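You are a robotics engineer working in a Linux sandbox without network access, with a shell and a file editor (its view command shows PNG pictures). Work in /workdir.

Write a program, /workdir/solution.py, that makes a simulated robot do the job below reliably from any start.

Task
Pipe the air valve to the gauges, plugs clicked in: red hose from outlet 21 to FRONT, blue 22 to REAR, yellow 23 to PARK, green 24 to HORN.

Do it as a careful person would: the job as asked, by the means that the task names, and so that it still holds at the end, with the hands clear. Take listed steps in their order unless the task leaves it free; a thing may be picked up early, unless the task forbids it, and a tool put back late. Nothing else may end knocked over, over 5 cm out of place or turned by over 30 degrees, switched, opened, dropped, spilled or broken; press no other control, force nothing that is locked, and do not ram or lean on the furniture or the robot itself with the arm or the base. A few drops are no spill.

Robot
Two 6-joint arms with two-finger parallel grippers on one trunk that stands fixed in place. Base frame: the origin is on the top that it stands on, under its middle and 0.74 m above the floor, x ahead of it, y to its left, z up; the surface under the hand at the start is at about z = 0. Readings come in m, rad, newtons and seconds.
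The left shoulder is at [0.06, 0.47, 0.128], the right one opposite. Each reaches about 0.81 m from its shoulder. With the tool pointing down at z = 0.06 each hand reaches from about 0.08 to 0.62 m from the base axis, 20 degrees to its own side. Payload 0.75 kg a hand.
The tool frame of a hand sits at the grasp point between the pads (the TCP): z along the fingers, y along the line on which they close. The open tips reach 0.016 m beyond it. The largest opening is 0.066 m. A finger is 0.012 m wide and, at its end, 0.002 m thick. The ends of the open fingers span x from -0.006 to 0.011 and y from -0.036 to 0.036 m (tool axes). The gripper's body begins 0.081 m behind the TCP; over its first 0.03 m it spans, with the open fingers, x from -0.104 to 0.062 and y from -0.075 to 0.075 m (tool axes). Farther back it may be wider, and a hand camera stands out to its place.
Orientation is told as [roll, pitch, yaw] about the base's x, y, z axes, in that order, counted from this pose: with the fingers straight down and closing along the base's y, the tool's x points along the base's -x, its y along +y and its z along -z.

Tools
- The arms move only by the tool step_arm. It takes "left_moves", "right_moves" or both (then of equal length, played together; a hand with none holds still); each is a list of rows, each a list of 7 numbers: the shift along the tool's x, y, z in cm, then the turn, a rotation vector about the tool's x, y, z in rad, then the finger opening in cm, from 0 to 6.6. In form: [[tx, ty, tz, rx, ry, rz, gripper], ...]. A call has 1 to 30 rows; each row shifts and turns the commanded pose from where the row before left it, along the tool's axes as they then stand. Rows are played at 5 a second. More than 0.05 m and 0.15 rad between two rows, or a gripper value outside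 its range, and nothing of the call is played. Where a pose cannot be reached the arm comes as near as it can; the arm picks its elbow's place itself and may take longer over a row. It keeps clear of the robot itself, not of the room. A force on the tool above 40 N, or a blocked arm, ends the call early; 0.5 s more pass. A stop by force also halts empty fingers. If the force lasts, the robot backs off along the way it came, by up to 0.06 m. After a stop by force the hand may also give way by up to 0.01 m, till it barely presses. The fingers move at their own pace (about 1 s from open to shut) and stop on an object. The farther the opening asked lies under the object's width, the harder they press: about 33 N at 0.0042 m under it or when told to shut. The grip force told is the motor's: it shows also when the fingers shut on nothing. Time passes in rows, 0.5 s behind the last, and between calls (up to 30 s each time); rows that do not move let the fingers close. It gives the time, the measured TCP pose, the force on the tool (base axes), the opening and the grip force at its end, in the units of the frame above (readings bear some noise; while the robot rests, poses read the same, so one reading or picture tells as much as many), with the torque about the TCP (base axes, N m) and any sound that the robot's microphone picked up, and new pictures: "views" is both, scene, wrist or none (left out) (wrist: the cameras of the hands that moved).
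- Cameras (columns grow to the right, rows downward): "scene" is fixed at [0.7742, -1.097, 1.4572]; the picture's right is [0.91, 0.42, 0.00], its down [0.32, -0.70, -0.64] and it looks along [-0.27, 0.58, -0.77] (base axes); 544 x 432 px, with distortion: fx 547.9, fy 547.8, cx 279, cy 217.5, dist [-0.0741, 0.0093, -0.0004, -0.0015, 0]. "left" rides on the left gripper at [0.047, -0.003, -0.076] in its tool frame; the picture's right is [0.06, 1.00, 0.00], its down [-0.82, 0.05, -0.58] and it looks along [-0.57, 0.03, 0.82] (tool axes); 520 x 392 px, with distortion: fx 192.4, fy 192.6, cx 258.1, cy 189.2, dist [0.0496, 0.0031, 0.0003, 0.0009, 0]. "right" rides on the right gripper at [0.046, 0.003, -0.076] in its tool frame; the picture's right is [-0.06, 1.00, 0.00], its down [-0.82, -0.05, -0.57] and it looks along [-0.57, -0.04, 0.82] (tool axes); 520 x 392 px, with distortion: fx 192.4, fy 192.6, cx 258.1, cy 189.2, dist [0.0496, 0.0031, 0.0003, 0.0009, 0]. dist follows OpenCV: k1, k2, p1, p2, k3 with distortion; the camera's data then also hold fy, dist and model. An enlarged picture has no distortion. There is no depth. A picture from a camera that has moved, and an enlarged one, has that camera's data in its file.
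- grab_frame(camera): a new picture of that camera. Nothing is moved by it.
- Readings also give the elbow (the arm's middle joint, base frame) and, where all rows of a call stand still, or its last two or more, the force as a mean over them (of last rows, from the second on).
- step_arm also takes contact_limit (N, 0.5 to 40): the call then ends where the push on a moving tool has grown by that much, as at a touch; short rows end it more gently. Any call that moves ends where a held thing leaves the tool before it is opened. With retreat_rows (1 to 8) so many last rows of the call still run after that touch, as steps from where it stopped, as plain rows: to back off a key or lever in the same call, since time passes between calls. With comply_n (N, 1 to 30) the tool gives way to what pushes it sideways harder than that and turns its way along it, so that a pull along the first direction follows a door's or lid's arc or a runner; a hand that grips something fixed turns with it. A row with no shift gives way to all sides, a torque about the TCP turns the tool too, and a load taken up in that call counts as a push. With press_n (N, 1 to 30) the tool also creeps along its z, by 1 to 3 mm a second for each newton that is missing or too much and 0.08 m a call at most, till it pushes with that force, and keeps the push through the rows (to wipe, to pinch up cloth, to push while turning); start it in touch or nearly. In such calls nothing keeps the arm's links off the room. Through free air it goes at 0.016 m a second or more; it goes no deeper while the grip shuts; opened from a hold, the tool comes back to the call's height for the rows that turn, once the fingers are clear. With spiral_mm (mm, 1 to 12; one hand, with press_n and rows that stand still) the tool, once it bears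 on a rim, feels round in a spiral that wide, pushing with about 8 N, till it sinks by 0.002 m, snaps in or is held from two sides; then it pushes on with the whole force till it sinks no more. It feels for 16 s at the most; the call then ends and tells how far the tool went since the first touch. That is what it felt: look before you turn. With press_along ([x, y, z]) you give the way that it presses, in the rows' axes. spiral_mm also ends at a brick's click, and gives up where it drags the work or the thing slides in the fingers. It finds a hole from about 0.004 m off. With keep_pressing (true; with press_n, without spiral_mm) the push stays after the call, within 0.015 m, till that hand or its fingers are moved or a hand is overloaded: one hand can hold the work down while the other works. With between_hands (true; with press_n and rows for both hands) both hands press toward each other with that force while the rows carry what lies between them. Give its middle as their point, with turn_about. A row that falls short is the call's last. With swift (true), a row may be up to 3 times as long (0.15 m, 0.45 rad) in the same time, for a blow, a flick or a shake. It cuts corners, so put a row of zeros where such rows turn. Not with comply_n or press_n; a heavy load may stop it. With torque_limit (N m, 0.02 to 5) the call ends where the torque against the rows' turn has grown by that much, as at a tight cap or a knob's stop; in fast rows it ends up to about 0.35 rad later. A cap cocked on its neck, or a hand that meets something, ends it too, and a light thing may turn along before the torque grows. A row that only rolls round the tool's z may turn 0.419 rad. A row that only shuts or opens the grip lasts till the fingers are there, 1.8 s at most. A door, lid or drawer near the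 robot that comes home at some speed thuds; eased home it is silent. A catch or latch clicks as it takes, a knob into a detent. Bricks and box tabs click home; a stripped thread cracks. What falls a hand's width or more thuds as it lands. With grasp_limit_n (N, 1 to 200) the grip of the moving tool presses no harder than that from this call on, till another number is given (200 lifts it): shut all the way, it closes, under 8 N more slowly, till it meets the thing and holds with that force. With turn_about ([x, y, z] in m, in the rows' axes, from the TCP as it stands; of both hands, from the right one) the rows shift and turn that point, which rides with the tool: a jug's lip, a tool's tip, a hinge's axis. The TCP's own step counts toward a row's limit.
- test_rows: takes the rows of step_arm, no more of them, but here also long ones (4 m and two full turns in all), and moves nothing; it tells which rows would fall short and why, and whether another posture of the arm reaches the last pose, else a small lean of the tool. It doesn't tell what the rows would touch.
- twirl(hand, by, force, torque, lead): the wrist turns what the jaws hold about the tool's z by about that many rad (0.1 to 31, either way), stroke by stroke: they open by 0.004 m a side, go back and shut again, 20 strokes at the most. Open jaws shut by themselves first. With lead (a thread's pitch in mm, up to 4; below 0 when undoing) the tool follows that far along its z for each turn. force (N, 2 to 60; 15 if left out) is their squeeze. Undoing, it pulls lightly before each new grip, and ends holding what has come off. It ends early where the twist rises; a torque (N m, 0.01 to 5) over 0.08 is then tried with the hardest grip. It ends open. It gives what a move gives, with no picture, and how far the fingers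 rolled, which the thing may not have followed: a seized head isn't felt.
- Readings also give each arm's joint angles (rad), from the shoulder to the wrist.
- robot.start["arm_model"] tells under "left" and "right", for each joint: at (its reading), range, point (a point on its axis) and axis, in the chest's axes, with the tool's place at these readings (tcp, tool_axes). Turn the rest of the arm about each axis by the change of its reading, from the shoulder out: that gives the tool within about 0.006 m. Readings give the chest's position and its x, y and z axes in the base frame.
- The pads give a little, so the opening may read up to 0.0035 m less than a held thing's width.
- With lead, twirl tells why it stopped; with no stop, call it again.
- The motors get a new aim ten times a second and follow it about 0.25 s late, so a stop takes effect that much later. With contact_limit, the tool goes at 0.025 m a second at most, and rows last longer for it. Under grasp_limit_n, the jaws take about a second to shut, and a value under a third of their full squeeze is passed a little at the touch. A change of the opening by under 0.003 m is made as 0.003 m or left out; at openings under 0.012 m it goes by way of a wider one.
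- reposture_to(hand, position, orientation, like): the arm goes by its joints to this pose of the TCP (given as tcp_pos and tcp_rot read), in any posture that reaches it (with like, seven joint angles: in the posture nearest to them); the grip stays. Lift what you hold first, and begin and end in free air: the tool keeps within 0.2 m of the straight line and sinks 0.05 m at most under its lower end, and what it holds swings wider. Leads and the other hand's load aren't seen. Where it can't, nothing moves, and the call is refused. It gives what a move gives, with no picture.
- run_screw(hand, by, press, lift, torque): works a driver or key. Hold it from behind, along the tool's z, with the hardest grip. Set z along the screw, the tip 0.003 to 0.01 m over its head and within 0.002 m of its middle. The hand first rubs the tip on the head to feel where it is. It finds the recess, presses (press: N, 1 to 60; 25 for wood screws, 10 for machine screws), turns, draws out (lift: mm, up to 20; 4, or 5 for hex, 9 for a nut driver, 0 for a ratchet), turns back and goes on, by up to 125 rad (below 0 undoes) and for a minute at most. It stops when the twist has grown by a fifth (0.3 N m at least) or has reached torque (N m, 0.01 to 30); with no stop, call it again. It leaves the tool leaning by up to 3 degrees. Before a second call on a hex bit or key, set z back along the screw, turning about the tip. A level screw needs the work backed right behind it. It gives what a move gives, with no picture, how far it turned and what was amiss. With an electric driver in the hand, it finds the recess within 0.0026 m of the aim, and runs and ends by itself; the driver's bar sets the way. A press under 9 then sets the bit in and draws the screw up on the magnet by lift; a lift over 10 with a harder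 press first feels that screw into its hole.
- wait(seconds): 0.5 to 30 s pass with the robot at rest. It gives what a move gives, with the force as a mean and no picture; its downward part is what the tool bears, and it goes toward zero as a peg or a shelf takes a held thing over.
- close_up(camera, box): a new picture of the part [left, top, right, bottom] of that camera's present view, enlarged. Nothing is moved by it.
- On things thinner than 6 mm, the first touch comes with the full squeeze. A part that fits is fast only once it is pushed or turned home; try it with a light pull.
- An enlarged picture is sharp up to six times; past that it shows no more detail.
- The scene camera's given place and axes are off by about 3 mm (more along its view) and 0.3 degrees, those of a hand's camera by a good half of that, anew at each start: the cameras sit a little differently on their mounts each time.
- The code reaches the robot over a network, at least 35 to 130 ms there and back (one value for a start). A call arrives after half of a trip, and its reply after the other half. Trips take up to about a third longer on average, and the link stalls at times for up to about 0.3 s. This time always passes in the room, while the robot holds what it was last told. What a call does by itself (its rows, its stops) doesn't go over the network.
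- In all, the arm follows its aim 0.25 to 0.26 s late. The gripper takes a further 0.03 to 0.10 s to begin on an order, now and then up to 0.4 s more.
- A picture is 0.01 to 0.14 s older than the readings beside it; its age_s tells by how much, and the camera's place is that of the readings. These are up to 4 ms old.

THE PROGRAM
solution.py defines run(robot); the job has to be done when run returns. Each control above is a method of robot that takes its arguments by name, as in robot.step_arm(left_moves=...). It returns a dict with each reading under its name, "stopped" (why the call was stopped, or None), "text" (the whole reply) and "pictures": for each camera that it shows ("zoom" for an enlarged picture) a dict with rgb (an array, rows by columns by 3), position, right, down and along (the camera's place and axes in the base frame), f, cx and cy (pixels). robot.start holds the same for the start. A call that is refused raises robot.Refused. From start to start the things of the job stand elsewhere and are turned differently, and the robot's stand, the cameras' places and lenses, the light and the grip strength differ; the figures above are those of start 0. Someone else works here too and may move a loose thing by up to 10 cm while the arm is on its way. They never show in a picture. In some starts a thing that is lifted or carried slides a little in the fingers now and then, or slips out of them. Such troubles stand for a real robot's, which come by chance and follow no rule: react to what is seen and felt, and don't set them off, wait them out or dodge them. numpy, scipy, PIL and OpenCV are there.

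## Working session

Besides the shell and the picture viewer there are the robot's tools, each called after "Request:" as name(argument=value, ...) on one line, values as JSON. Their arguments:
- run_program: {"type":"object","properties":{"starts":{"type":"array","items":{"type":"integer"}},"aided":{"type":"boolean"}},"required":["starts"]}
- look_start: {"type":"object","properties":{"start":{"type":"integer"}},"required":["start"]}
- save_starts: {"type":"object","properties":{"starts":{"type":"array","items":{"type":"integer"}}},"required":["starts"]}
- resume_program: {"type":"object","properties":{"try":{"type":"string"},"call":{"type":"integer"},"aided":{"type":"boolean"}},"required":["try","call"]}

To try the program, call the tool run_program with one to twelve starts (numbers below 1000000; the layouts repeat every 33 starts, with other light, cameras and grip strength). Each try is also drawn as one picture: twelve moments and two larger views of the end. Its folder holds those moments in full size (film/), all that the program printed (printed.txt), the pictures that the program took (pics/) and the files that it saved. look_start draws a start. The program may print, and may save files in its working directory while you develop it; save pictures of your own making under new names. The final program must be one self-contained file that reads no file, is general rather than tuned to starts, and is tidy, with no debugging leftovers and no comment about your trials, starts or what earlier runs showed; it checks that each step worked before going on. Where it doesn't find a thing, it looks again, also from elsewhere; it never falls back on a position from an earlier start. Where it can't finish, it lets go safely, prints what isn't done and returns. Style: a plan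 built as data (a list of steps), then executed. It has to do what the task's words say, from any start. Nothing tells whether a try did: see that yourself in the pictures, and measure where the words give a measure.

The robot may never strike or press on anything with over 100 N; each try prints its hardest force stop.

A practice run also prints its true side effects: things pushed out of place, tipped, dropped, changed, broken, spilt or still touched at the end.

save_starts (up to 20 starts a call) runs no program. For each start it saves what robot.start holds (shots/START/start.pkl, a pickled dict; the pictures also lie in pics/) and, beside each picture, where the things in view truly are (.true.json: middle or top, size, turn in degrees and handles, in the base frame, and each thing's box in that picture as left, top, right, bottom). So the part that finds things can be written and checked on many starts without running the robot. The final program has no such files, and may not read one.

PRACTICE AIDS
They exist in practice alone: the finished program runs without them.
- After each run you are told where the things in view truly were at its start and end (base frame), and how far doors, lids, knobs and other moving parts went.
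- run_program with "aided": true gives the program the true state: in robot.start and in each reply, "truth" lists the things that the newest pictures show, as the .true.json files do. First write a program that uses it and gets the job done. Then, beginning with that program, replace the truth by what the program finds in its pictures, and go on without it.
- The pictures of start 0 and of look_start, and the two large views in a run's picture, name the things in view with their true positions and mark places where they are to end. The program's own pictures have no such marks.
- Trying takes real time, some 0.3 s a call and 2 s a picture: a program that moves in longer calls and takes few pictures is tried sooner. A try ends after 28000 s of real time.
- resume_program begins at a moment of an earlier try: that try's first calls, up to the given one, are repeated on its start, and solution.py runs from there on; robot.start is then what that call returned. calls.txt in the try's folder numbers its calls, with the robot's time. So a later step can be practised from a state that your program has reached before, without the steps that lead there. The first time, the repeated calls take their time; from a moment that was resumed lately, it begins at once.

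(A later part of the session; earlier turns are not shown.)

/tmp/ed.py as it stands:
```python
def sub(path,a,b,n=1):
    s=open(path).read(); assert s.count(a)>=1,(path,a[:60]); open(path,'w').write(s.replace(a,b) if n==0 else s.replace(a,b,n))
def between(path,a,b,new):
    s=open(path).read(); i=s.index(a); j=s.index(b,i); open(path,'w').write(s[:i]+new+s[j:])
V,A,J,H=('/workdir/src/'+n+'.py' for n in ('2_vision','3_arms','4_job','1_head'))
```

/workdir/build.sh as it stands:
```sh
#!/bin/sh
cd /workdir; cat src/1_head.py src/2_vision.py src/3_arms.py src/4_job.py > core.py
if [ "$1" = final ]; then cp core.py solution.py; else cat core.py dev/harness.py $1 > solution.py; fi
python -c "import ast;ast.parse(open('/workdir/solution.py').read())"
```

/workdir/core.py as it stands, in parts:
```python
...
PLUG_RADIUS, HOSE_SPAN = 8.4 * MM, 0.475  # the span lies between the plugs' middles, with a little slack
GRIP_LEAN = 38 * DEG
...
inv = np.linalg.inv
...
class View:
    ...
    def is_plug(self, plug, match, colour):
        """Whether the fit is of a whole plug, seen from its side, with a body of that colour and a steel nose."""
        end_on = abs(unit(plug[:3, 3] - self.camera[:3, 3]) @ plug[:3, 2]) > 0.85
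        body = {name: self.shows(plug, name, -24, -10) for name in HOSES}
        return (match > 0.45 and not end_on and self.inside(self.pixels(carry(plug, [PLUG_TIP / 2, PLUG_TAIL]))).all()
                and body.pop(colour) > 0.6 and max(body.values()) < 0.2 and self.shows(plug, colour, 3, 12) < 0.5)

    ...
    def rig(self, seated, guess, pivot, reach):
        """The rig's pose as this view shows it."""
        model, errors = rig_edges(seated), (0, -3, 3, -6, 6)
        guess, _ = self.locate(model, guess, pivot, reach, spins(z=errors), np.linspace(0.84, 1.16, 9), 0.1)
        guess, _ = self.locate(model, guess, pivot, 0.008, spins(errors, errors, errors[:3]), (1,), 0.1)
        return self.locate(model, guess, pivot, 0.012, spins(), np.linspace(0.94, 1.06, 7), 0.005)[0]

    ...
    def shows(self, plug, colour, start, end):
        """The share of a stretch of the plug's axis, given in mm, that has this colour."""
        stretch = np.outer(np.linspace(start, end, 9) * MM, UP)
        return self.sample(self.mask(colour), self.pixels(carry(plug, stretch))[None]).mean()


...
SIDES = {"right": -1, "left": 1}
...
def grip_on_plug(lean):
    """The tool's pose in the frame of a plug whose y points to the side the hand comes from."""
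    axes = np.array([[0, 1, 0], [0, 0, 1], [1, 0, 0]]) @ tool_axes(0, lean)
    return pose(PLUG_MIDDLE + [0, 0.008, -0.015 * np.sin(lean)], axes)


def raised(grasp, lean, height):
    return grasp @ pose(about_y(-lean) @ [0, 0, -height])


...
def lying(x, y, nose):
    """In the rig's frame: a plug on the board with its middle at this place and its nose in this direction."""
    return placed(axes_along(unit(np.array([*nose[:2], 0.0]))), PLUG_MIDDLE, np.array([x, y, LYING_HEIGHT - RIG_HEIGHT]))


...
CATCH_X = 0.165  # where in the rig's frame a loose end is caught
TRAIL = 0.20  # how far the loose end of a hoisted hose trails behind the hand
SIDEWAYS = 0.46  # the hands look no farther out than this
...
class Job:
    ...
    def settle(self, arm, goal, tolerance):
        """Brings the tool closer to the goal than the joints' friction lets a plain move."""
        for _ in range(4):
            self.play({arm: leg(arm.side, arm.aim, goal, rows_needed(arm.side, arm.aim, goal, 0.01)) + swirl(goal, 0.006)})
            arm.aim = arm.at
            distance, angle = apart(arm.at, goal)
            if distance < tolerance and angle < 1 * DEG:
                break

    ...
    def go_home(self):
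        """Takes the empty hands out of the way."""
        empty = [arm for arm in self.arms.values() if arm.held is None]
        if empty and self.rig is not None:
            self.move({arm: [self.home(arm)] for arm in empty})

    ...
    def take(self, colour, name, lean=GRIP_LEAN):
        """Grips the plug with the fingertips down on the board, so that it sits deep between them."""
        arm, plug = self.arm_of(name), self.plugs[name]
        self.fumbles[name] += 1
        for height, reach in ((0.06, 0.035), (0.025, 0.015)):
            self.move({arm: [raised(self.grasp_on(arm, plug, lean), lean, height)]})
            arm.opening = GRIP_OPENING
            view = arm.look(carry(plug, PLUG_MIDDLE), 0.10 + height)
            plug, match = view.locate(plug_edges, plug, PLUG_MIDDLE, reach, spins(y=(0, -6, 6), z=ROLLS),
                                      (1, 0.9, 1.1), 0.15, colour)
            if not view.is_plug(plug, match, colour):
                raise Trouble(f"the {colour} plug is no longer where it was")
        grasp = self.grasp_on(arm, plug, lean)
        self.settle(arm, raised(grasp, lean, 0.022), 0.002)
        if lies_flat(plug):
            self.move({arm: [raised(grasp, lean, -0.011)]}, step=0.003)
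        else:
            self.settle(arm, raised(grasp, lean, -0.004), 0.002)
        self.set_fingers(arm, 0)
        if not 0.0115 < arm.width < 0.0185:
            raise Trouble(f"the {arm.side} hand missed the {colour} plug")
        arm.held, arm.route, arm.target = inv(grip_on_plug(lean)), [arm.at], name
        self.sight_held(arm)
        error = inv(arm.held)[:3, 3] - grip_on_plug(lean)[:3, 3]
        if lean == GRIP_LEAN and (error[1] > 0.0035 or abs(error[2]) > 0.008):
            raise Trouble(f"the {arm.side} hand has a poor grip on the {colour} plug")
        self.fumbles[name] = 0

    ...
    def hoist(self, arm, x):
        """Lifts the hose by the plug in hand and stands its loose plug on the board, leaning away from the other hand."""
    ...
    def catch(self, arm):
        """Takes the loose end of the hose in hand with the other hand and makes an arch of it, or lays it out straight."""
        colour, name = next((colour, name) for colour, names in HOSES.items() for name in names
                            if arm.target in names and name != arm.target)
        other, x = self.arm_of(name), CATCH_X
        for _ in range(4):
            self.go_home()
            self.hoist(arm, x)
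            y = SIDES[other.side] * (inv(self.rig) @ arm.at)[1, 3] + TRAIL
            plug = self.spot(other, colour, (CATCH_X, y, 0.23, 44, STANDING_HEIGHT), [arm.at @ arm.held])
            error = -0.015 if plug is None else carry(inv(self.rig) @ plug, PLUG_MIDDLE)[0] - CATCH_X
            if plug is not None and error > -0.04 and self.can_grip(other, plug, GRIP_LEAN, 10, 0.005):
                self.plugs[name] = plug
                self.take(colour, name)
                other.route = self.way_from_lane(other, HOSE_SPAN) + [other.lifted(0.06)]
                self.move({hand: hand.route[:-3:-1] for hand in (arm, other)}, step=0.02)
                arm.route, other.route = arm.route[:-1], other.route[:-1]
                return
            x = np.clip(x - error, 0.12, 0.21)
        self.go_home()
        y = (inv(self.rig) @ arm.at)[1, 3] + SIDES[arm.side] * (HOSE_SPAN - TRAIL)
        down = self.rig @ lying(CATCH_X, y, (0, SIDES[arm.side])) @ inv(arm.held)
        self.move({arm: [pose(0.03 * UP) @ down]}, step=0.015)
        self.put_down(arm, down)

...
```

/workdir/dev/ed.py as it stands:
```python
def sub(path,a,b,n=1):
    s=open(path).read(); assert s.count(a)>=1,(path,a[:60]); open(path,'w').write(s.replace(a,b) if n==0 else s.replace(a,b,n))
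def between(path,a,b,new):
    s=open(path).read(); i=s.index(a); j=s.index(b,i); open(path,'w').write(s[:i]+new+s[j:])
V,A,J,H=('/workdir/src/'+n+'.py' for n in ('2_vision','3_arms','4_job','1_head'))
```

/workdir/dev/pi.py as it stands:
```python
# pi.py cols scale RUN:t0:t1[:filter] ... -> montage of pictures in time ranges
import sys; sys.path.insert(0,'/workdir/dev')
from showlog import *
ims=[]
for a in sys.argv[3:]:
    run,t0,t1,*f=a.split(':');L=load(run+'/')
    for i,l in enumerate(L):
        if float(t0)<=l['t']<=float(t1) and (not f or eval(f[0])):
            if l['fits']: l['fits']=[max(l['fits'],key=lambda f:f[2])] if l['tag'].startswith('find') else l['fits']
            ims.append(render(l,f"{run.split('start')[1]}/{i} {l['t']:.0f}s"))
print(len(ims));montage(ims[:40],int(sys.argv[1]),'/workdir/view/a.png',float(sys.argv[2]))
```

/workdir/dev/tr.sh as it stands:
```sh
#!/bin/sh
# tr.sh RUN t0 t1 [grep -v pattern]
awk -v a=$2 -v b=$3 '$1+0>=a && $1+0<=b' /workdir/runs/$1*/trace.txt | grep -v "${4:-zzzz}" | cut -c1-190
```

View /workdir/view/a.png

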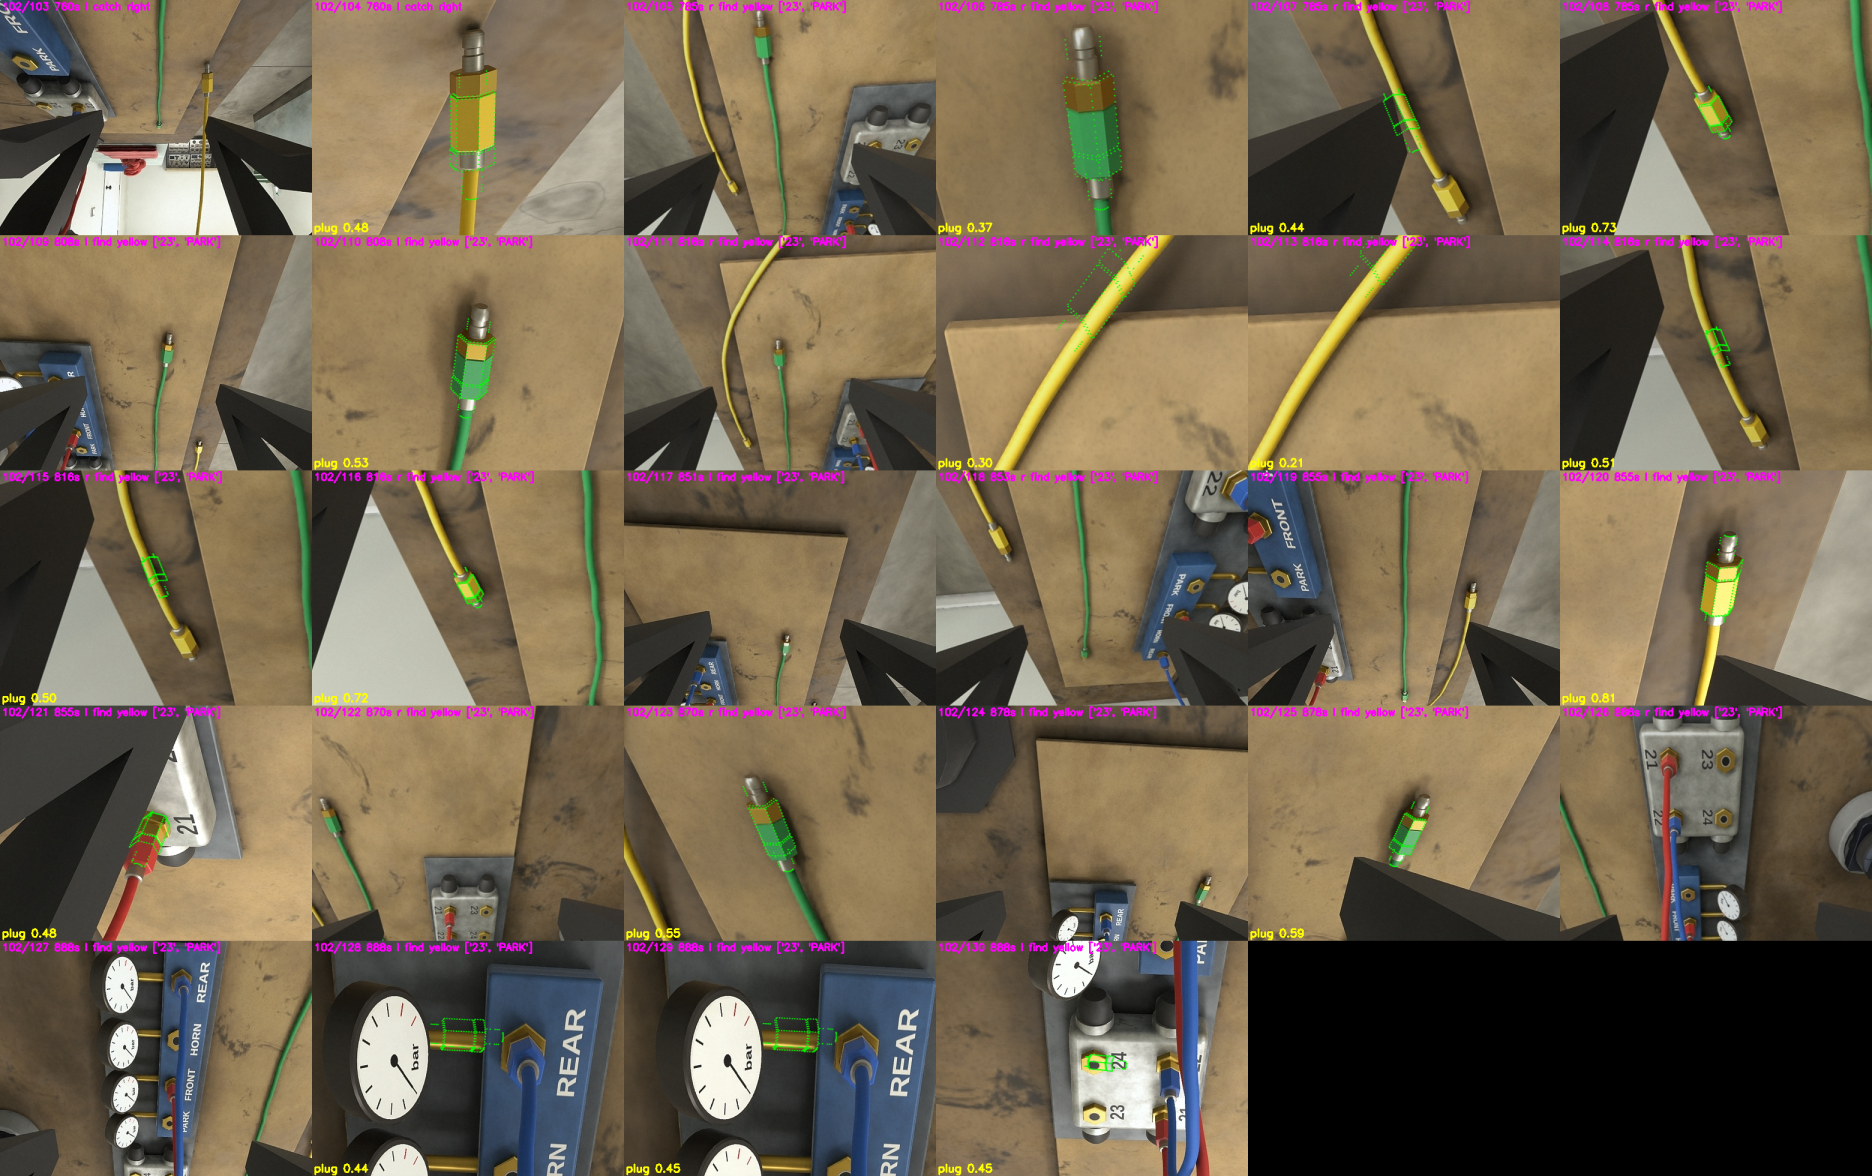

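```bash
cd /workdir/dev && python - <<'EOF'
from ed import *
sub(V,'self.shows(plug, colour, 3, 12) < 0.5','self.shows(plug, colour, 7, 13) < 0.5')
sub(J,'raised(grasp, lean, -0.004), 0.002)','raised(grasp, lean, -0.008), 0.002)')
sub(J,'''        for _ in range(4):
            self.go_home()
            self.hoist(arm, x)''','''        for _ in range(7):
            self.go_home()
            self.hoist(arm, x)''')
sub(J,'x = np.clip(x - error, 0.12, 0.21)','x = np.clip(x - 0.8 * error, 0.08, 0.21)')
sub(J,'''        y = (inv(self.rig) @ arm.at)[1, 3] + SIDES[arm.side] * (HOSE_SPAN - TRAIL)
        down = self.rig @ lying(CATCH_X, y, (0, SIDES[arm.side])) @ inv(arm.held)''','''        y = SIDES[arm.side] * min(0.40, SIDEWAYS - 0.03 - SIDES[arm.side] * self.rig[1, 3])
        down = self.rig @ lying(CATCH_X, y, (0, SIDES[arm.side])) @ inv(arm.held)''')
EOF
cd ..
./build.sh
```

```text
(no output)
```

Request:
run_program(starts=[116,117,119,120,121,122,124,125])

```text
start 116: the program ran to its end; ended at 900 s after 435 calls; force stops 0; side effects: none; picture: runs/047_start116/film.png
truly, at the start (base frame, m): red air hose middle [0.379, 0.0, 0.016]; red hose plug middle [0.388, -0.253, 0.019], turned -87.0 degrees; red hose plug middle [0.37, 0.254, 0.019], turned -86.0 degrees; blue air hose middle [0.459, 0.003, 0.016]; blue hose plug middle [0.468, -0.25, 0.019], turned -87.0 degrees; blue hose plug middle [0.45, 0.257, 0.019], turned -87.0 degrees; yellow air hose middle [0.341, -0.065, 0.016]; yellow hose plug middle [0.351, -0.318, 0.019], turned -87.0 degrees; yellow hose plug middle [0.333, 0.188, 0.019], turned -87.0 degrees; green air hose middle [0.421, -0.062, 0.016]; green hose plug middle [0.431, -0.315, 0.019], turned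 -87.0 degrees; green hose plug middle [0.413, 0.191, 0.019], turned -86.0 degrees; air valve test rig middle [0.235, -0.037, 0.058], turned 92.0 degrees; air valve job board middle [0.322, -0.034, 0.006], turned 92.0 degrees
truly, at the end (base frame, m): red air hose middle [0.275, -0.102, 0.185]; red hose plug middle [0.269, -0.189, 0.07], turned 127.0 degrees; red hose plug middle [0.252, 0.036, 0.07], turned 43.0 degrees; blue air hose middle [0.269, -0.014, 0.141]; blue hose plug middle [0.267, -0.128, 0.071], turned 31.0 degrees; blue hose plug middle [0.248, 0.146, 0.07], turned 52.0 degrees; yellow air hose middle [0.241, -0.102, 0.197]; yellow hose plug middle [0.209, -0.19, 0.07], turned 79.0 degrees; yellow hose plug middle [0.254, -0.019, 0.07], turned -3.0 degrees; green air hose middle [0.226, -0.017, 0.194]; green hose plug middle [0.207, -0.13, 0.07], turned 57.0 degrees; green hose plug middle [0.251, 0.091, 0.07], turned -4.0 degrees; air valve job board middle [0.322, -0.034, 0.006], turned 92.0 degrees; air valve test rig middle [0.232, -0.039, 0.058], turned 92.0 degrees
59s [take red FRONT] the plug slipped out of the left hand
120s [take red FRONT] the plug slipped out of the left hand
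707s [take green HORN] the plug slipped out of the right hand
seated 8 real 2511

start 117: the program ran to its end; ended at 717 s after 311 calls; force stops 0; side effects: none; picture: runs/047_start117/film.png
truly, at the start (base frame, m): red air hose middle [0.398, 0.071, 0.016]; red hose plug middle [0.388, -0.183, 0.019], turned -92.0 degrees; red hose plug middle [0.408, 0.324, 0.019], turned -91.0 degrees; blue air hose middle [0.477, 0.067, 0.016]; blue hose plug middle [0.468, -0.186, 0.019], turned -91.0 degrees; blue hose plug middle [0.488, 0.321, 0.019], turned -91.0 degrees; yellow air hose middle [0.355, 0.008, 0.016]; yellow hose plug middle [0.345, -0.245, 0.019], turned -92.0 degrees; yellow hose plug middle [0.366, 0.262, 0.019], turned -91.0 degrees; green air hose middle [0.435, 0.005, 0.016]; green hose plug middle [0.425, -0.248, 0.019], turned -92.0 degrees; green hose plug middle [0.446, 0.258, 0.019], turned -91.0 degrees; air valve test rig middle [0.251, 0.045, 0.058], turned 88.0 degrees; air valve job board middle [0.339, 0.041, 0.006], turned 88.0 degrees
truly, at the end (base frame, m): red air hose middle [0.271, 0.005, 0.195]; red hose plug middle [0.276, -0.108, 0.07], turned 65.0 degrees; red hose plug middle [0.276, 0.117, 0.07], turned 72.0 degrees; blue air hose middle [0.271, 0.09, 0.188]; blue hose plug middle [0.278, -0.048, 0.07], turned 54.0 degrees; blue hose plug middle [0.28, 0.227, 0.07], turned 97.0 degrees; yellow air hose middle [0.253, -0.024, 0.198]; yellow hose plug middle [0.216, -0.106, 0.07], turned 73.0 degrees; yellow hose plug middle [0.273, 0.063, 0.07], turned 31.0 degrees; green air hose middle [0.251, 0.062, 0.195]; green hose plug middle [0.218, -0.045, 0.07], turned -7.0 degrees; green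 hose plug middle [0.278, 0.172, 0.071], turned 24.0 degrees; air valve job board middle [0.339, 0.04, 0.006], turned 88.0 degrees; air valve test rig middle [0.25, 0.043, 0.058], turned 88.0 degrees
seated 8 real 1856

start 119: the program ran to its end; ended at 642 s after 298 calls; force stops 0; side effects: none; picture: runs/047_start119/film.png
truly, at the start (base frame, m): red air hose middle [0.398, 0.088, 0.016]; red hose plug middle [0.402, -0.166, 0.019], turned -89.0 degrees; red hose plug middle [0.396, 0.341, 0.019], turned -88.0 degrees; blue air hose middle [0.478, 0.088, 0.016]; blue hose plug middle [0.482, -0.165, 0.019], turned -88.0 degrees; blue hose plug middle [0.476, 0.342, 0.019], turned -88.0 degrees; yellow air hose middle [0.359, 0.023, 0.016]; yellow hose plug middle [0.363, -0.23, 0.019], turned -89.0 degrees; yellow hose plug middle [0.357, 0.277, 0.019], turned -88.0 degrees; green air hose middle [0.439, 0.024, 0.016]; green hose plug middle [0.443, -0.229, 0.019], turned -89.0 degrees; green hose plug middle [0.437, 0.278, 0.019], turned -88.0 degrees; air valve test rig middle [0.253, 0.054, 0.058], turned 91.0 degrees; air valve job board middle [0.341, 0.055, 0.006], turned 91.0 degrees
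truly, at the end (base frame, m): red air hose middle [0.273, 0.015, 0.194]; red hose plug middle [0.273, 0.128, 0.07], turned 73.0 degrees; blue air hose middle [0.269, 0.1, 0.188]; blue hose plug middle [0.272, 0.238, 0.07], turned 111.0 degrees; yellow air hose middle [0.255, -0.013, 0.198]; yellow hose plug middle [0.225, -0.097, 0.07], turned 135.0 degrees; yellow hose plug middle [0.274, 0.073, 0.07], turned 20.0 degrees; green air hose middle [0.249, 0.074, 0.195]; green hose plug middle [0.273, 0.183, 0.071], turned 25.0 degrees; air valve job board middle [0.341, 0.055, 0.006], turned 91.0 degrees; air valve test rig middle [0.252, 0.053, 0.058], turned 90.0 degrees
seated 8 real 1722

start 120: the program ran to its end; ended at 804 s after 354 calls; force stops 0; side effects: none; picture: runs/047_start120/film.png
truly, at the start (base frame, m): red air hose middle [0.382, 0.004, 0.016]; red hose plug middle [0.399, -0.248, 0.019], turned -86.0 degrees; red hose plug middle [0.366, 0.257, 0.019], turned -85.0 degrees; blue air hose middle [0.462, 0.01, 0.016]; blue hose plug middle [0.479, -0.243, 0.019], turned -85.0 degrees; blue hose plug middle [0.446, 0.263, 0.019], turned -85.0 degrees; yellow air hose middle [0.346, -0.062, 0.016]; yellow hose plug middle [0.364, -0.315, 0.019], turned -86.0 degrees; yellow hose plug middle [0.331, 0.191, 0.019], turned -85.0 degrees; green air hose middle [0.426, -0.057, 0.016]; green hose plug middle [0.444, -0.31, 0.019], turned -86.0 degrees; green hose plug middle [0.411, 0.196, 0.019], turned -85.0 degrees; air valve test rig middle [0.239, -0.037, 0.058], turned 94.0 degrees; air valve job board middle [0.327, -0.031, 0.006], turned 94.0 degrees
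truly, at the end (base frame, m): red air hose middle [0.265, -0.075, 0.195]; red hose plug middle [0.279, -0.187, 0.07], turned 128.0 degrees; red hose plug middle [0.256, 0.037, 0.07], turned 76.0 degrees; blue air hose middle [0.255, 0.01, 0.188]; blue hose plug middle [0.276, -0.127, 0.07], turned 60.0 degrees; blue hose plug middle [0.249, 0.147, 0.07], turned 115.0 degrees; yellow air hose middle [0.239, -0.076, 0.192]; yellow hose plug middle [0.219, -0.191, 0.07], turned 82.0 degrees; yellow hose plug middle [0.259, -0.017, 0.07], turned -3.0 degrees; green air hose middle [0.237, -0.019, 0.195]; green hose plug middle [0.216, -0.13, 0.07], turned 60.0 degrees; green hose plug middle [0.252, 0.092, 0.071], turned 30.0 degrees; air valve job board middle [0.327, -0.032, 0.006], turned 94.0 degrees; air valve test rig middle [0.238, -0.039, 0.058], turned 93.0 degrees
424s [take yellow PARK] the plug slipped out of the left hand
seated 8 real 2106

start 121: the program ran to its end; ended at 706 s after 326 calls; force stops 0; side effects: none; picture: runs/047_start121/film.png
truly, at the start (base frame, m): red air hose middle [0.374, 0.003, 0.016]; red hose plug middle [0.396, -0.25, 0.019], turned -84.0 degrees; red hose plug middle [0.354, 0.256, 0.019], turned -84.0 degrees; blue air hose middle [0.454, 0.01, 0.016]; blue hose plug middle [0.476, -0.243, 0.019], turned -84.0 degrees; blue hose plug middle [0.433, 0.262, 0.019], turned -84.0 degrees; yellow air hose middle [0.34, -0.064, 0.016]; yellow hose plug middle [0.361, -0.317, 0.019], turned -85.0 degrees; yellow hose plug middle [0.319, 0.188, 0.019], turned -84.0 degrees; green air hose middle [0.419, -0.058, 0.016]; green hose plug middle [0.441, -0.31, 0.019], turned -85.0 degrees;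 green hose plug middle [0.399, 0.195, 0.019], turned -84.0 degrees; air valve test rig middle [0.232, -0.041, 0.058], turned 95.0 degrees; air valve job board middle [0.32, -0.034, 0.006], turned 95.0 degrees
truly, at the end (base frame, m): red air hose middle [0.254, -0.081, 0.194]; red hose plug middle [0.274, -0.191, 0.07], turned 129.0 degrees; red hose plug middle [0.246, 0.033, 0.07], turned 76.0 degrees; blue air hose middle [0.243, 0.005, 0.188]; blue hose plug middle [0.269, -0.131, 0.07], turned 62.0 degrees; blue hose plug middle [0.238, 0.142, 0.07], turned 99.0 degrees; yellow air hose middle [0.238, -0.108, 0.198]; yellow hose plug middle [0.214, -0.196, 0.07], turned 82.0 degrees; yellow hose plug middle [0.251, -0.022, 0.07], turned -1.0 degrees; green air hose middle [0.226, -0.022, 0.195]; green hose plug middle [0.209, -0.136, 0.07], turned 60.0 degrees; green hose plug middle [0.242, 0.087, 0.07], turned 26.0 degrees; air valve job board middle [0.319, -0.034, 0.006], turned 95.0 degrees; air valve test rig middle [0.23, -0.044, 0.058], turned 94.0 degrees
seated 8 real 1892

start 122: the program ran to its end; ended at 1011 s after 527 calls; force stops 0; side effects: none; picture: runs/047_start122/film.png
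truly, at the start (base frame, m): red air hose middle [0.403, 0.032, 0.016]; red hose plug middle [0.397, -0.221, 0.019], turned -91.0 degrees; red hose plug middle [0.41, 0.285, 0.019], turned -90.0 degrees; blue air hose middle [0.483, 0.03, 0.016]; blue hose plug middle [0.477, -0.223, 0.019], turned -90.0 degrees; blue hose plug middle [0.49, 0.283, 0.019], turned -90.0 degrees; yellow air hose middle [0.361, -0.031, 0.016]; yellow hose plug middle [0.355, -0.284, 0.019], turned -91.0 degrees; yellow hose plug middle [0.369, 0.223, 0.019], turned -90.0 degrees; green air hose middle [0.441, -0.033, 0.016]; green hose plug middle [0.435, -0.286, 0.019], turned -91.0 degrees; green hose plug middle [0.449, 0.22, 0.019], turned -90.0 degrees; air valve test rig middle [0.257, 0.004, 0.058], turned 88.0 degrees; air valve job board middle [0.345, 0.002, 0.006], turned 88.0 degrees
truly, at the end (base frame, m): red air hose middle [0.243, -0.053, 0.177]; red hose plug middle [0.284, -0.147, 0.07], turned 122.0 degrees; red hose plug middle [0.281, 0.079, 0.07], turned 98.0 degrees; blue air hose middle [0.494, 0.004, 0.016]; blue hose plug middle [0.497, -0.25, 0.019], turned -90.0 degrees; blue hose plug middle [0.491, 0.257, 0.019], turned -90.0 degrees; yellow air hose middle [0.361, -0.031, 0.016]; yellow hose plug middle [0.355, -0.284, 0.019], turned -87.0 degrees; yellow hose plug middle [0.369, 0.223, 0.019], turned -95.0 degrees; green air hose middle [0.424, -0.032, 0.016]; green hose plug middle [0.399, -0.284, 0.019], turned -98.0 degrees; green hose plug middle [0.426, 0.222, 0.019], turned -88.0 degrees; air valve job board middle [0.345, 0.002, 0.006], turned 88.0 degrees; air valve test rig middle [0.256, 0.004, 0.058], turned 88.0 degrees
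46s [take red 21] the right hand has a poor grip on the red plug
84s [take red 21] the right hand has a poor grip on the red plug
162s [take red 21] the right hand has a poor grip on the red plug
202s [take red 21] the right hand missed the red plug
291s [take red 21] the right hand has a poor grip on the red plug
331s [take red 21] the right hand has a poor grip on the red plug
413s [take red 21] the right hand has a poor grip on the red plug
454s [take red 21] the right hand has a poor grip on the red plug
779s [take blue 22] the right hand has a poor grip on the blue plug
813s [take blue 22] the right hand has a poor grip on the blue plug
880s [take blue 22] the right hand has a poor grip on the blue plug
914s [take blue 22] the right hand has a poor grip on the blue plug
1001s [take blue 22] the right hand has a poor grip on the blue plug
Not done: the blue hose is not clicked into 22.
Not done: the blue hose is not clicked into REAR.
Not done: the yellow hose is not clicked into 23.
Not done: the yellow hose is not clicked into PARK.
Not done: the green hose is not clicked into 24.
Not done: the green hose is not clicked into HORN.
seated 2 real 1952

start 124: the program ran to its end; ended at 706 s after 315 calls; force stops 0; side effects: none; picture: runs/047_start124/film.png
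truly, at the start (base frame, m): red air hose middle [0.406, 0.012, 0.016]; red hose plug middle [0.414, -0.241, 0.019], turned -88.0 degrees; red hose plug middle [0.4, 0.266, 0.019], turned -87.0 degrees; blue air hose middle [0.486, 0.015, 0.016]; blue hose plug middle [0.494, -0.239, 0.019], turned -87.0 degrees; blue hose plug middle [0.48, 0.268, 0.019], turned -87.0 degrees; yellow air hose middle [0.368, -0.053, 0.016]; yellow hose plug middle [0.375, -0.306, 0.019], turned -88.0 degrees; yellow hose plug middle [0.361, 0.201, 0.019], turned -87.0 degrees; green air hose middle [0.448, -0.05, 0.016]; green hose plug middle [0.455, -0.304, 0.019], turned -88.0 degrees; green hose plug middle [0.441, 0.203, 0.019], turned -87.0 degrees; air valve test rig middle [0.261, -0.024, 0.058], turned 92.0 degrees; air valve job board middle [0.349, -0.021, 0.006], turned 92.0 degrees
truly, at the end (base frame, m): red air hose middle [0.282, -0.061, 0.195]; red hose plug middle [0.295, -0.175, 0.071], turned 67.0 degrees; red hose plug middle [0.28, 0.05, 0.07], turned 71.0 degrees; blue air hose middle [0.276, 0.023, 0.187]; blue hose plug middle [0.294, -0.114, 0.07], turned 0.0 degrees; blue hose plug middle [0.278, 0.16, 0.07], turned 56.0 degrees; yellow air hose middle [0.265, -0.091, 0.199]; yellow hose plug middle [0.235, -0.176, 0.071], turned 76.0 degrees; yellow hose plug middle [0.282, -0.005, 0.07], turned 16.0 degrees; green air hose middle [0.257, -0.004, 0.195]; green hose plug middle [0.279, 0.105, 0.07], turned 10.0 degrees; air valve job board middle [0.349, -0.022, 0.006], turned 92.0 degrees; air valve test rig middle [0.26, -0.025, 0.058], turned 91.0 degrees
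seated 8 real 1840

start 125: the program ran to its end; ended at 665 s after 303 calls; force stops 0; side effects: none; picture: runs/047_start125/film.png
truly, at the start (base frame, m): red air hose middle [0.417, 0.051, 0.016]; red hose plug middle [0.424, -0.202, 0.019], turned -88.0 degrees; red hose plug middle [0.411, 0.304, 0.019], turned -87.0 degrees; blue air hose middle [0.497, 0.053, 0.016]; blue hose plug middle [0.504, -0.2, 0.019], turned -88.0 degrees; blue hose plug middle [0.491, 0.306, 0.019], turned -87.0 degrees; yellow air hose middle [0.378, -0.014, 0.016]; yellow hose plug middle [0.385, -0.267, 0.019], turned -88.0 degrees; yellow hose plug middle [0.373, 0.239, 0.019], turned -87.0 degrees; green air hose middle [0.458, -0.012, 0.016]; green hose plug middle [0.465, -0.265, 0.019], turned -88.0 degrees; green hose plug middle [0.453, 0.241, 0.019], turned -87.0 degrees; air valve test rig middle [0.272, 0.015, 0.058], turned 91.0 degrees; air valve job board middle [0.36, 0.018, 0.006], turned 91.0 degrees
truly, at the end (base frame, m): red air hose middle [0.293, -0.023, 0.195]; red hose plug middle [0.305, -0.135, 0.07], turned 69.0 degrees; red hose plug middle [0.291, 0.09, 0.07], turned 77.0 degrees; blue air hose middle [0.287, 0.062, 0.188]; blue hose plug middle [0.304, -0.075, 0.071], turned 57.0 degrees; blue hose plug middle [0.289, 0.2, 0.07], turned 84.0 degrees; yellow air hose middle [0.277, -0.051, 0.199]; yellow hose plug middle [0.245, -0.136, 0.07], turned 78.0 degrees; yellow hose plug middle [0.292, 0.035, 0.07], turned 27.0 degrees; green air hose middle [0.268, 0.036, 0.195]; green hose plug middle [0.244, -0.076, 0.07], turned 57.0 degrees; green hose plug middle [0.29, 0.145, 0.07], turned 27.0 degrees; air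 valve job board middle [0.36, 0.017, 0.006], turned 91.0 degrees; air valve test rig middle [0.27, 0.014, 0.058], turned 91.0 degrees
seated 8 real 1752
```

```bash
cd /workdir && dev/tr.sh 047_start122 28 90 | grep -v "STEP\|pic [0-9]* plug q 0.[0-4]" | head -50; grep "held\|gripped" runs/047_start122/trace.txt | head -40; python dev/pi.py 4 0.9 "047_start122:30:47" "047_start122:765:780"
```

```text
29     moved right [-1.  -1.1  0.3]
29     moved left [ 0.  -1.9 -4.2]
29   found {'21': (array([ 149.8, -243.4,  -43.9]), array([-0., -1.,  0.])), 'FRONT': (array([168.1, 277.6, -31.6]), array([ 0.,  1., -0.]))}
32     moved right [-1.2 -0.1  1.5]
32     pic 8 plug q 0.67 d [-5.   9.6  0. ] rot [ 0.3 -1.   2.1]
33     moved right [2.7 1.2 5.5]
33     pic 9 plug q 0.78 d [-2.5  1.3 -1. ] rot [-0.2  0.2  0.2]
41   settled [ 1.  -0.3 -0.1] 0.2
44     moved right [ 1.9  1.3 15.5]
46     pic 10 plug q 0.75 d [-1.5 -0.5 -4.7] rot [-1.  -1.7  0.2]
46     pic 11 plug q 0.70 d [-0.2  0.1  0.1] rot [1.2 0.1 0. ]
46   held [12.8  1.9 26.3] 51.7 off [ 1.9  4.7 -0.1] w 0.0154
46 TROUBLE the right hand has a poor grip on the red plug
48     moved right [ 0.  -0.1  6.1]
51     moved right [-2.4 -2.2 -7.7]
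53     moved left [ 0.  -1.  -0.4]
55     moved right [ 0.6  0.1 -0.1]
55     moved left [-1.3 -1.6 -3.1]
56     moved right [ 0.4  0.5 -0. ]
56     moved left [-1.2 -1.5 -3. ]
57     moved right [ 0.3  0.4 -0. ]
57     moved left [-1.2 -1.5 -2.9]
57     pic 13 plug q 0.77 d [-0.4 -0.1 -5. ] rot [89.  -1.7  2.5]
57     pic 13 plug q 0.77 d [-0.   0.1 -0.2] rot [0.2 0.1 0.1]
64     moved right [-0.   0.   0.1]
64     moved left [-0.8 -1.1 -2.4]
64     pic 15 plug q 0.74 d [0.5 3.5 8.4] rot [ -0.7 125.4 125.9]
64     pic 15 plug q 0.74 d [-0.   0.   0.1] rot [0.1 0.  0. ]
64     pic 15 plug q 0.51 d [ 0.   0.5 -0.1] rot [-0.3  0.  -0.1]
72     moved right [-0.3 -0.4  0.3]
72     moved left [-0.6 -0.8 -1.9]
72   found {'21': (array([ 155.9, -242.7,  -44.4]), array([-0., -1.,  0.])), 'FRONT': (array([167.9, 278.2, -30.9]), array([0., 1., 0.]))}
74     moved right [-2.9 -1.9  4.1]
74     pic 16 plug q 0.69 d [-5.2  8.9  0.7] rot [-0.7 -1.3  2.2]
76     moved right [ 1.3 -0.3  7.4]
76     pic 17 plug q 0.77 d [-2.1  1.3 -0.8] rot [0.3 0.6 0.1]
80   settled [-0.2 -0.1  1.1] 0.3
83     moved right [ 1.6  2.5 15.2]
84     pic 18 plug q 0.75 d [-1.5 -1.9 -4.4] rot [-1.2 -0.  -0.5]
84     pic 19 plug q 0.70 d [-0.1  0.1  0.2] rot [ 1.2  0.1 -0. ]
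84   held [13.8  2.1 26.9] 51.9 off [ 2.   4.6 -1.2] w 0.0154
84 TROUBLE the right hand has a poor grip on the red plug
87     moved right [-0.2 -0.2  6.1]
89     moved right [-2.7 -1.8 -9.3]
46   held [12.8  1.9 26.3] 51.7 off [ 1.9  4.7 -0.1] w 0.0154
84   held [13.8  2.1 26.9] 51.9 off [ 2.   4.6 -1.2] w 0.0154
124   held [18.   2.  18.6] 76.9 off [2.  6.  4.5] w 0.0154
124   gripped right z 0.0283 F [ 1.2  0.4 12.4]
162   held [11.1  1.1 30.2] 51.8 off [ 1.7  8.9 -1.1] w 0.0154
241   held [19.   1.7  9.4] 77.1 off [ 2.1 -3.   5.7] w 0.0131
241   gripped right z 0.0285 F [ 3.5  1.5 13.5]
291   held [14.3  2.  27. ] 51.7 off [ 2.   4.3 -1.7] w 0.0154
331   held [12.8  1.9 25.9] 51.9 off [2.  4.5 0.2] w 0.0154
373   held [16.6  2.  17.9] 76.2 off [2.  5.4 5.8] w 0.0154
373   gripped right z 0.0289 F [2.  0.9 9.5]
413   held [11.5  1.9 25.8] 51.1 off [2.  4.9 1.1] w 0.0154
454   held [11.9  2.  25.5] 51.7 off [2.  4.6 1.1] w 0.0154
493   held [15.7  1.9 17.6] 77.0 off [2.  5.6 6.9] w 0.0154
493   gripped right z 0.029 F [ 0.7 -0.3  8.8]
539   held [20.7 -1.3 25.2] 53.2 off [-1.2 -0.2 -5.4] w 0.0152
539   gripped left z 0.0217 F [ 0.7 -2.5  6.2]
644   held [19.1  2.4 16. ] 55.3 off [ 2.4 -5.7  1.4] w 0.0131
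644   gripped right z 0.04 F [ 4.3  4.3 -0.3]
652   held [19.2  2.4 15.9] 55.4 off [ 2.4 -5.7  1.4] w 0.0131
666   held [18.3  3.  16.9] 52.4 off [ 2.5 -5.8  1.4] w 0.0131
676   held [16.6  2.9 18.2] 46.3 off [ 2.6 -6.3  1.6] w 0.013
676   held [21.2 -1.1 23.2] 53.7 off [-1.2 -1.8 -4.6] w 0.0152
691   held [21.8 -1.1 22.8] 55.1 off [-1.2 -1.7 -4.7] w 0.0152
701   held [20.6 -0.7 23.3] 52.5 off [-1.2 -2.  -4.2] w 0.0152
779   held [14.5  1.9 26.6] 51.7 off [ 2.   3.9 -1.6] w 0.0154
813   held [15.3  2.  27.2] 52.0 off [ 2.   4.  -2.6] w 0.0154
847   held [17.5  2.  17.6] 76.5 off [2.  5.  5.2] w 0.0152
847   gripped right z 0.0282 F [-4.6 -1.3 10.4]
880   held [15.1  1.9 27. ] 53.9 off [ 2.   4.9 -1.9] w 0.0154
914   held [14.7  2.  26.7] 53.5 off [ 2.   4.7 -1.4] w 0.0154
959   held [18.2  1.8 18.2] 76.5 off [2.  5.5 4.3] w 0.0154
959   gripped right z 0.028 F [-4.4 -0.9 12.4]
1001   held [13.8  1.9 26.1] 52.1 off [ 2.   4.2 -0.7] w 0.0152
8
```

View /workdir/view/a.png

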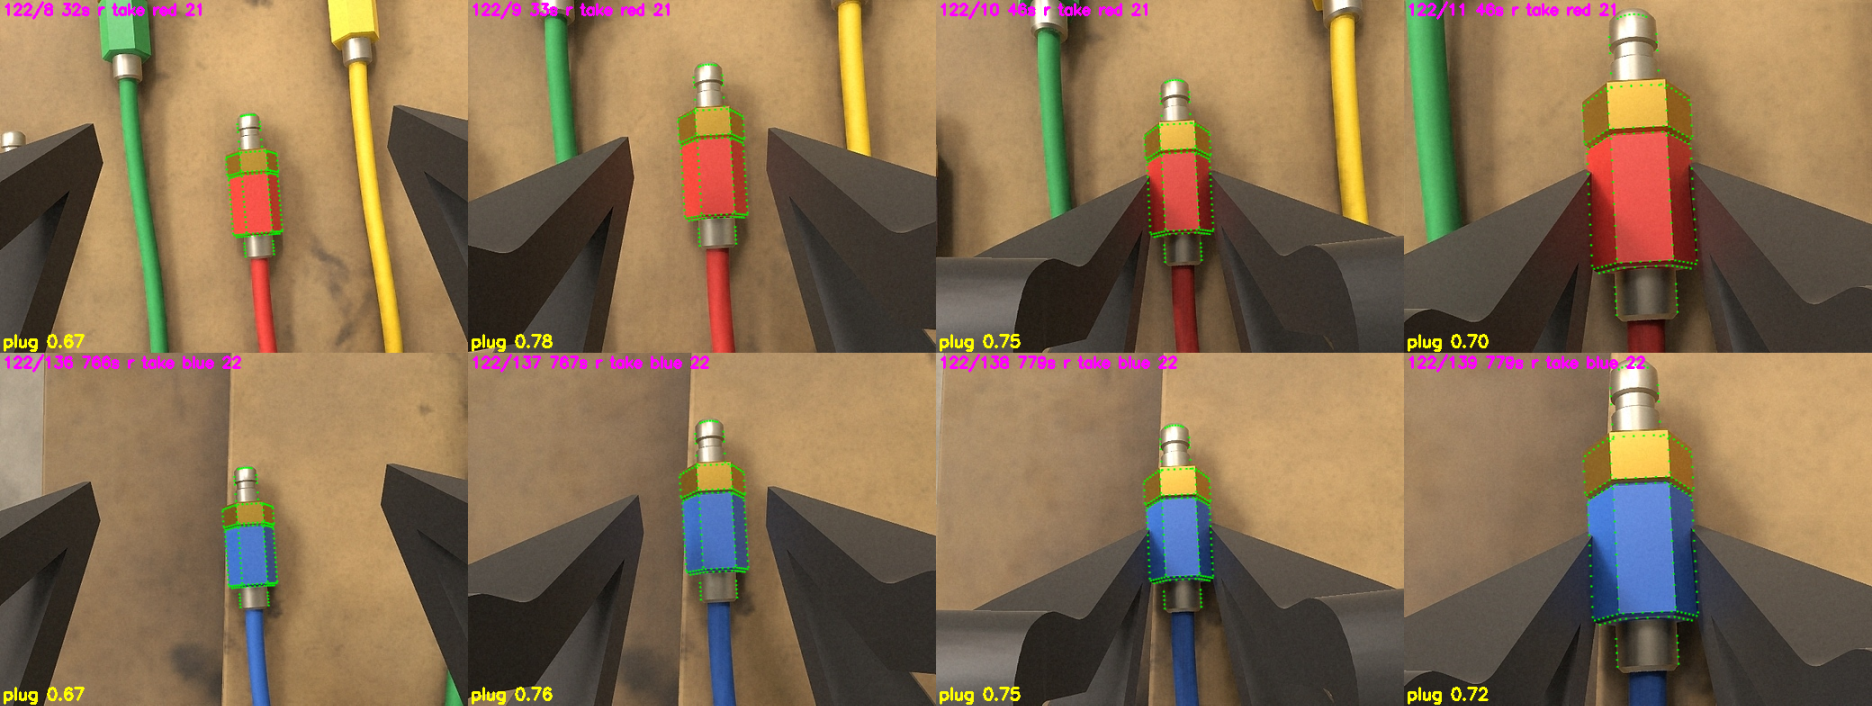

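```bash
cd /workdir/dev && python - <<'EOF'
from ed import *
sub(J,'''        error = inv(arm.held)[:3, 3] - grip_on_plug(lean)[:3, 3]
        if lean == GRIP_LEAN and (error[1] > 0.0035 or abs(error[2]) > 0.008):''','''        error = inv(arm.held)[:3, 3] - grip_on_plug(lean)[:3, 3]
        leeway = 0.003 * self.fumbles[name]  # an error that comes back each time lies in the camera's mount
        if lean == GRIP_LEAN and (error[1] > 0.002 + leeway or abs(error[2]) > 0.005 + leeway):''')
EOF
cd .. && ./build.sh && grep -h "evidence\|FAILED" runs/047_*/trace.txt | sed -E 's/.*evidence ([-0-9]+).*/\1/' | sort -n | awk '{printf "%s ",$0}'; echo; grep -c FERRULE runs/047_*/trace.txt
```

```text
33 35 37 41 43 44 49 52 54 55 55 58 65 65 66 66 67 70 70 71 74 74 75 76 77 77 78 79 83 86 86 87 87 88 88 90 90 90 91 91 91 91 91 94 94 96 96 96 97 98 99 102 103 103 104 105 108 115 
runs/047_start116/trace.txt:0
runs/047_start117/trace.txt:0
runs/047_start119/trace.txt:0
runs/047_start120/trace.txt:0
runs/047_start121/trace.txt:0
runs/047_start122/trace.txt:0
runs/047_start124/trace.txt:0
runs/047_start125/trace.txt:0
```

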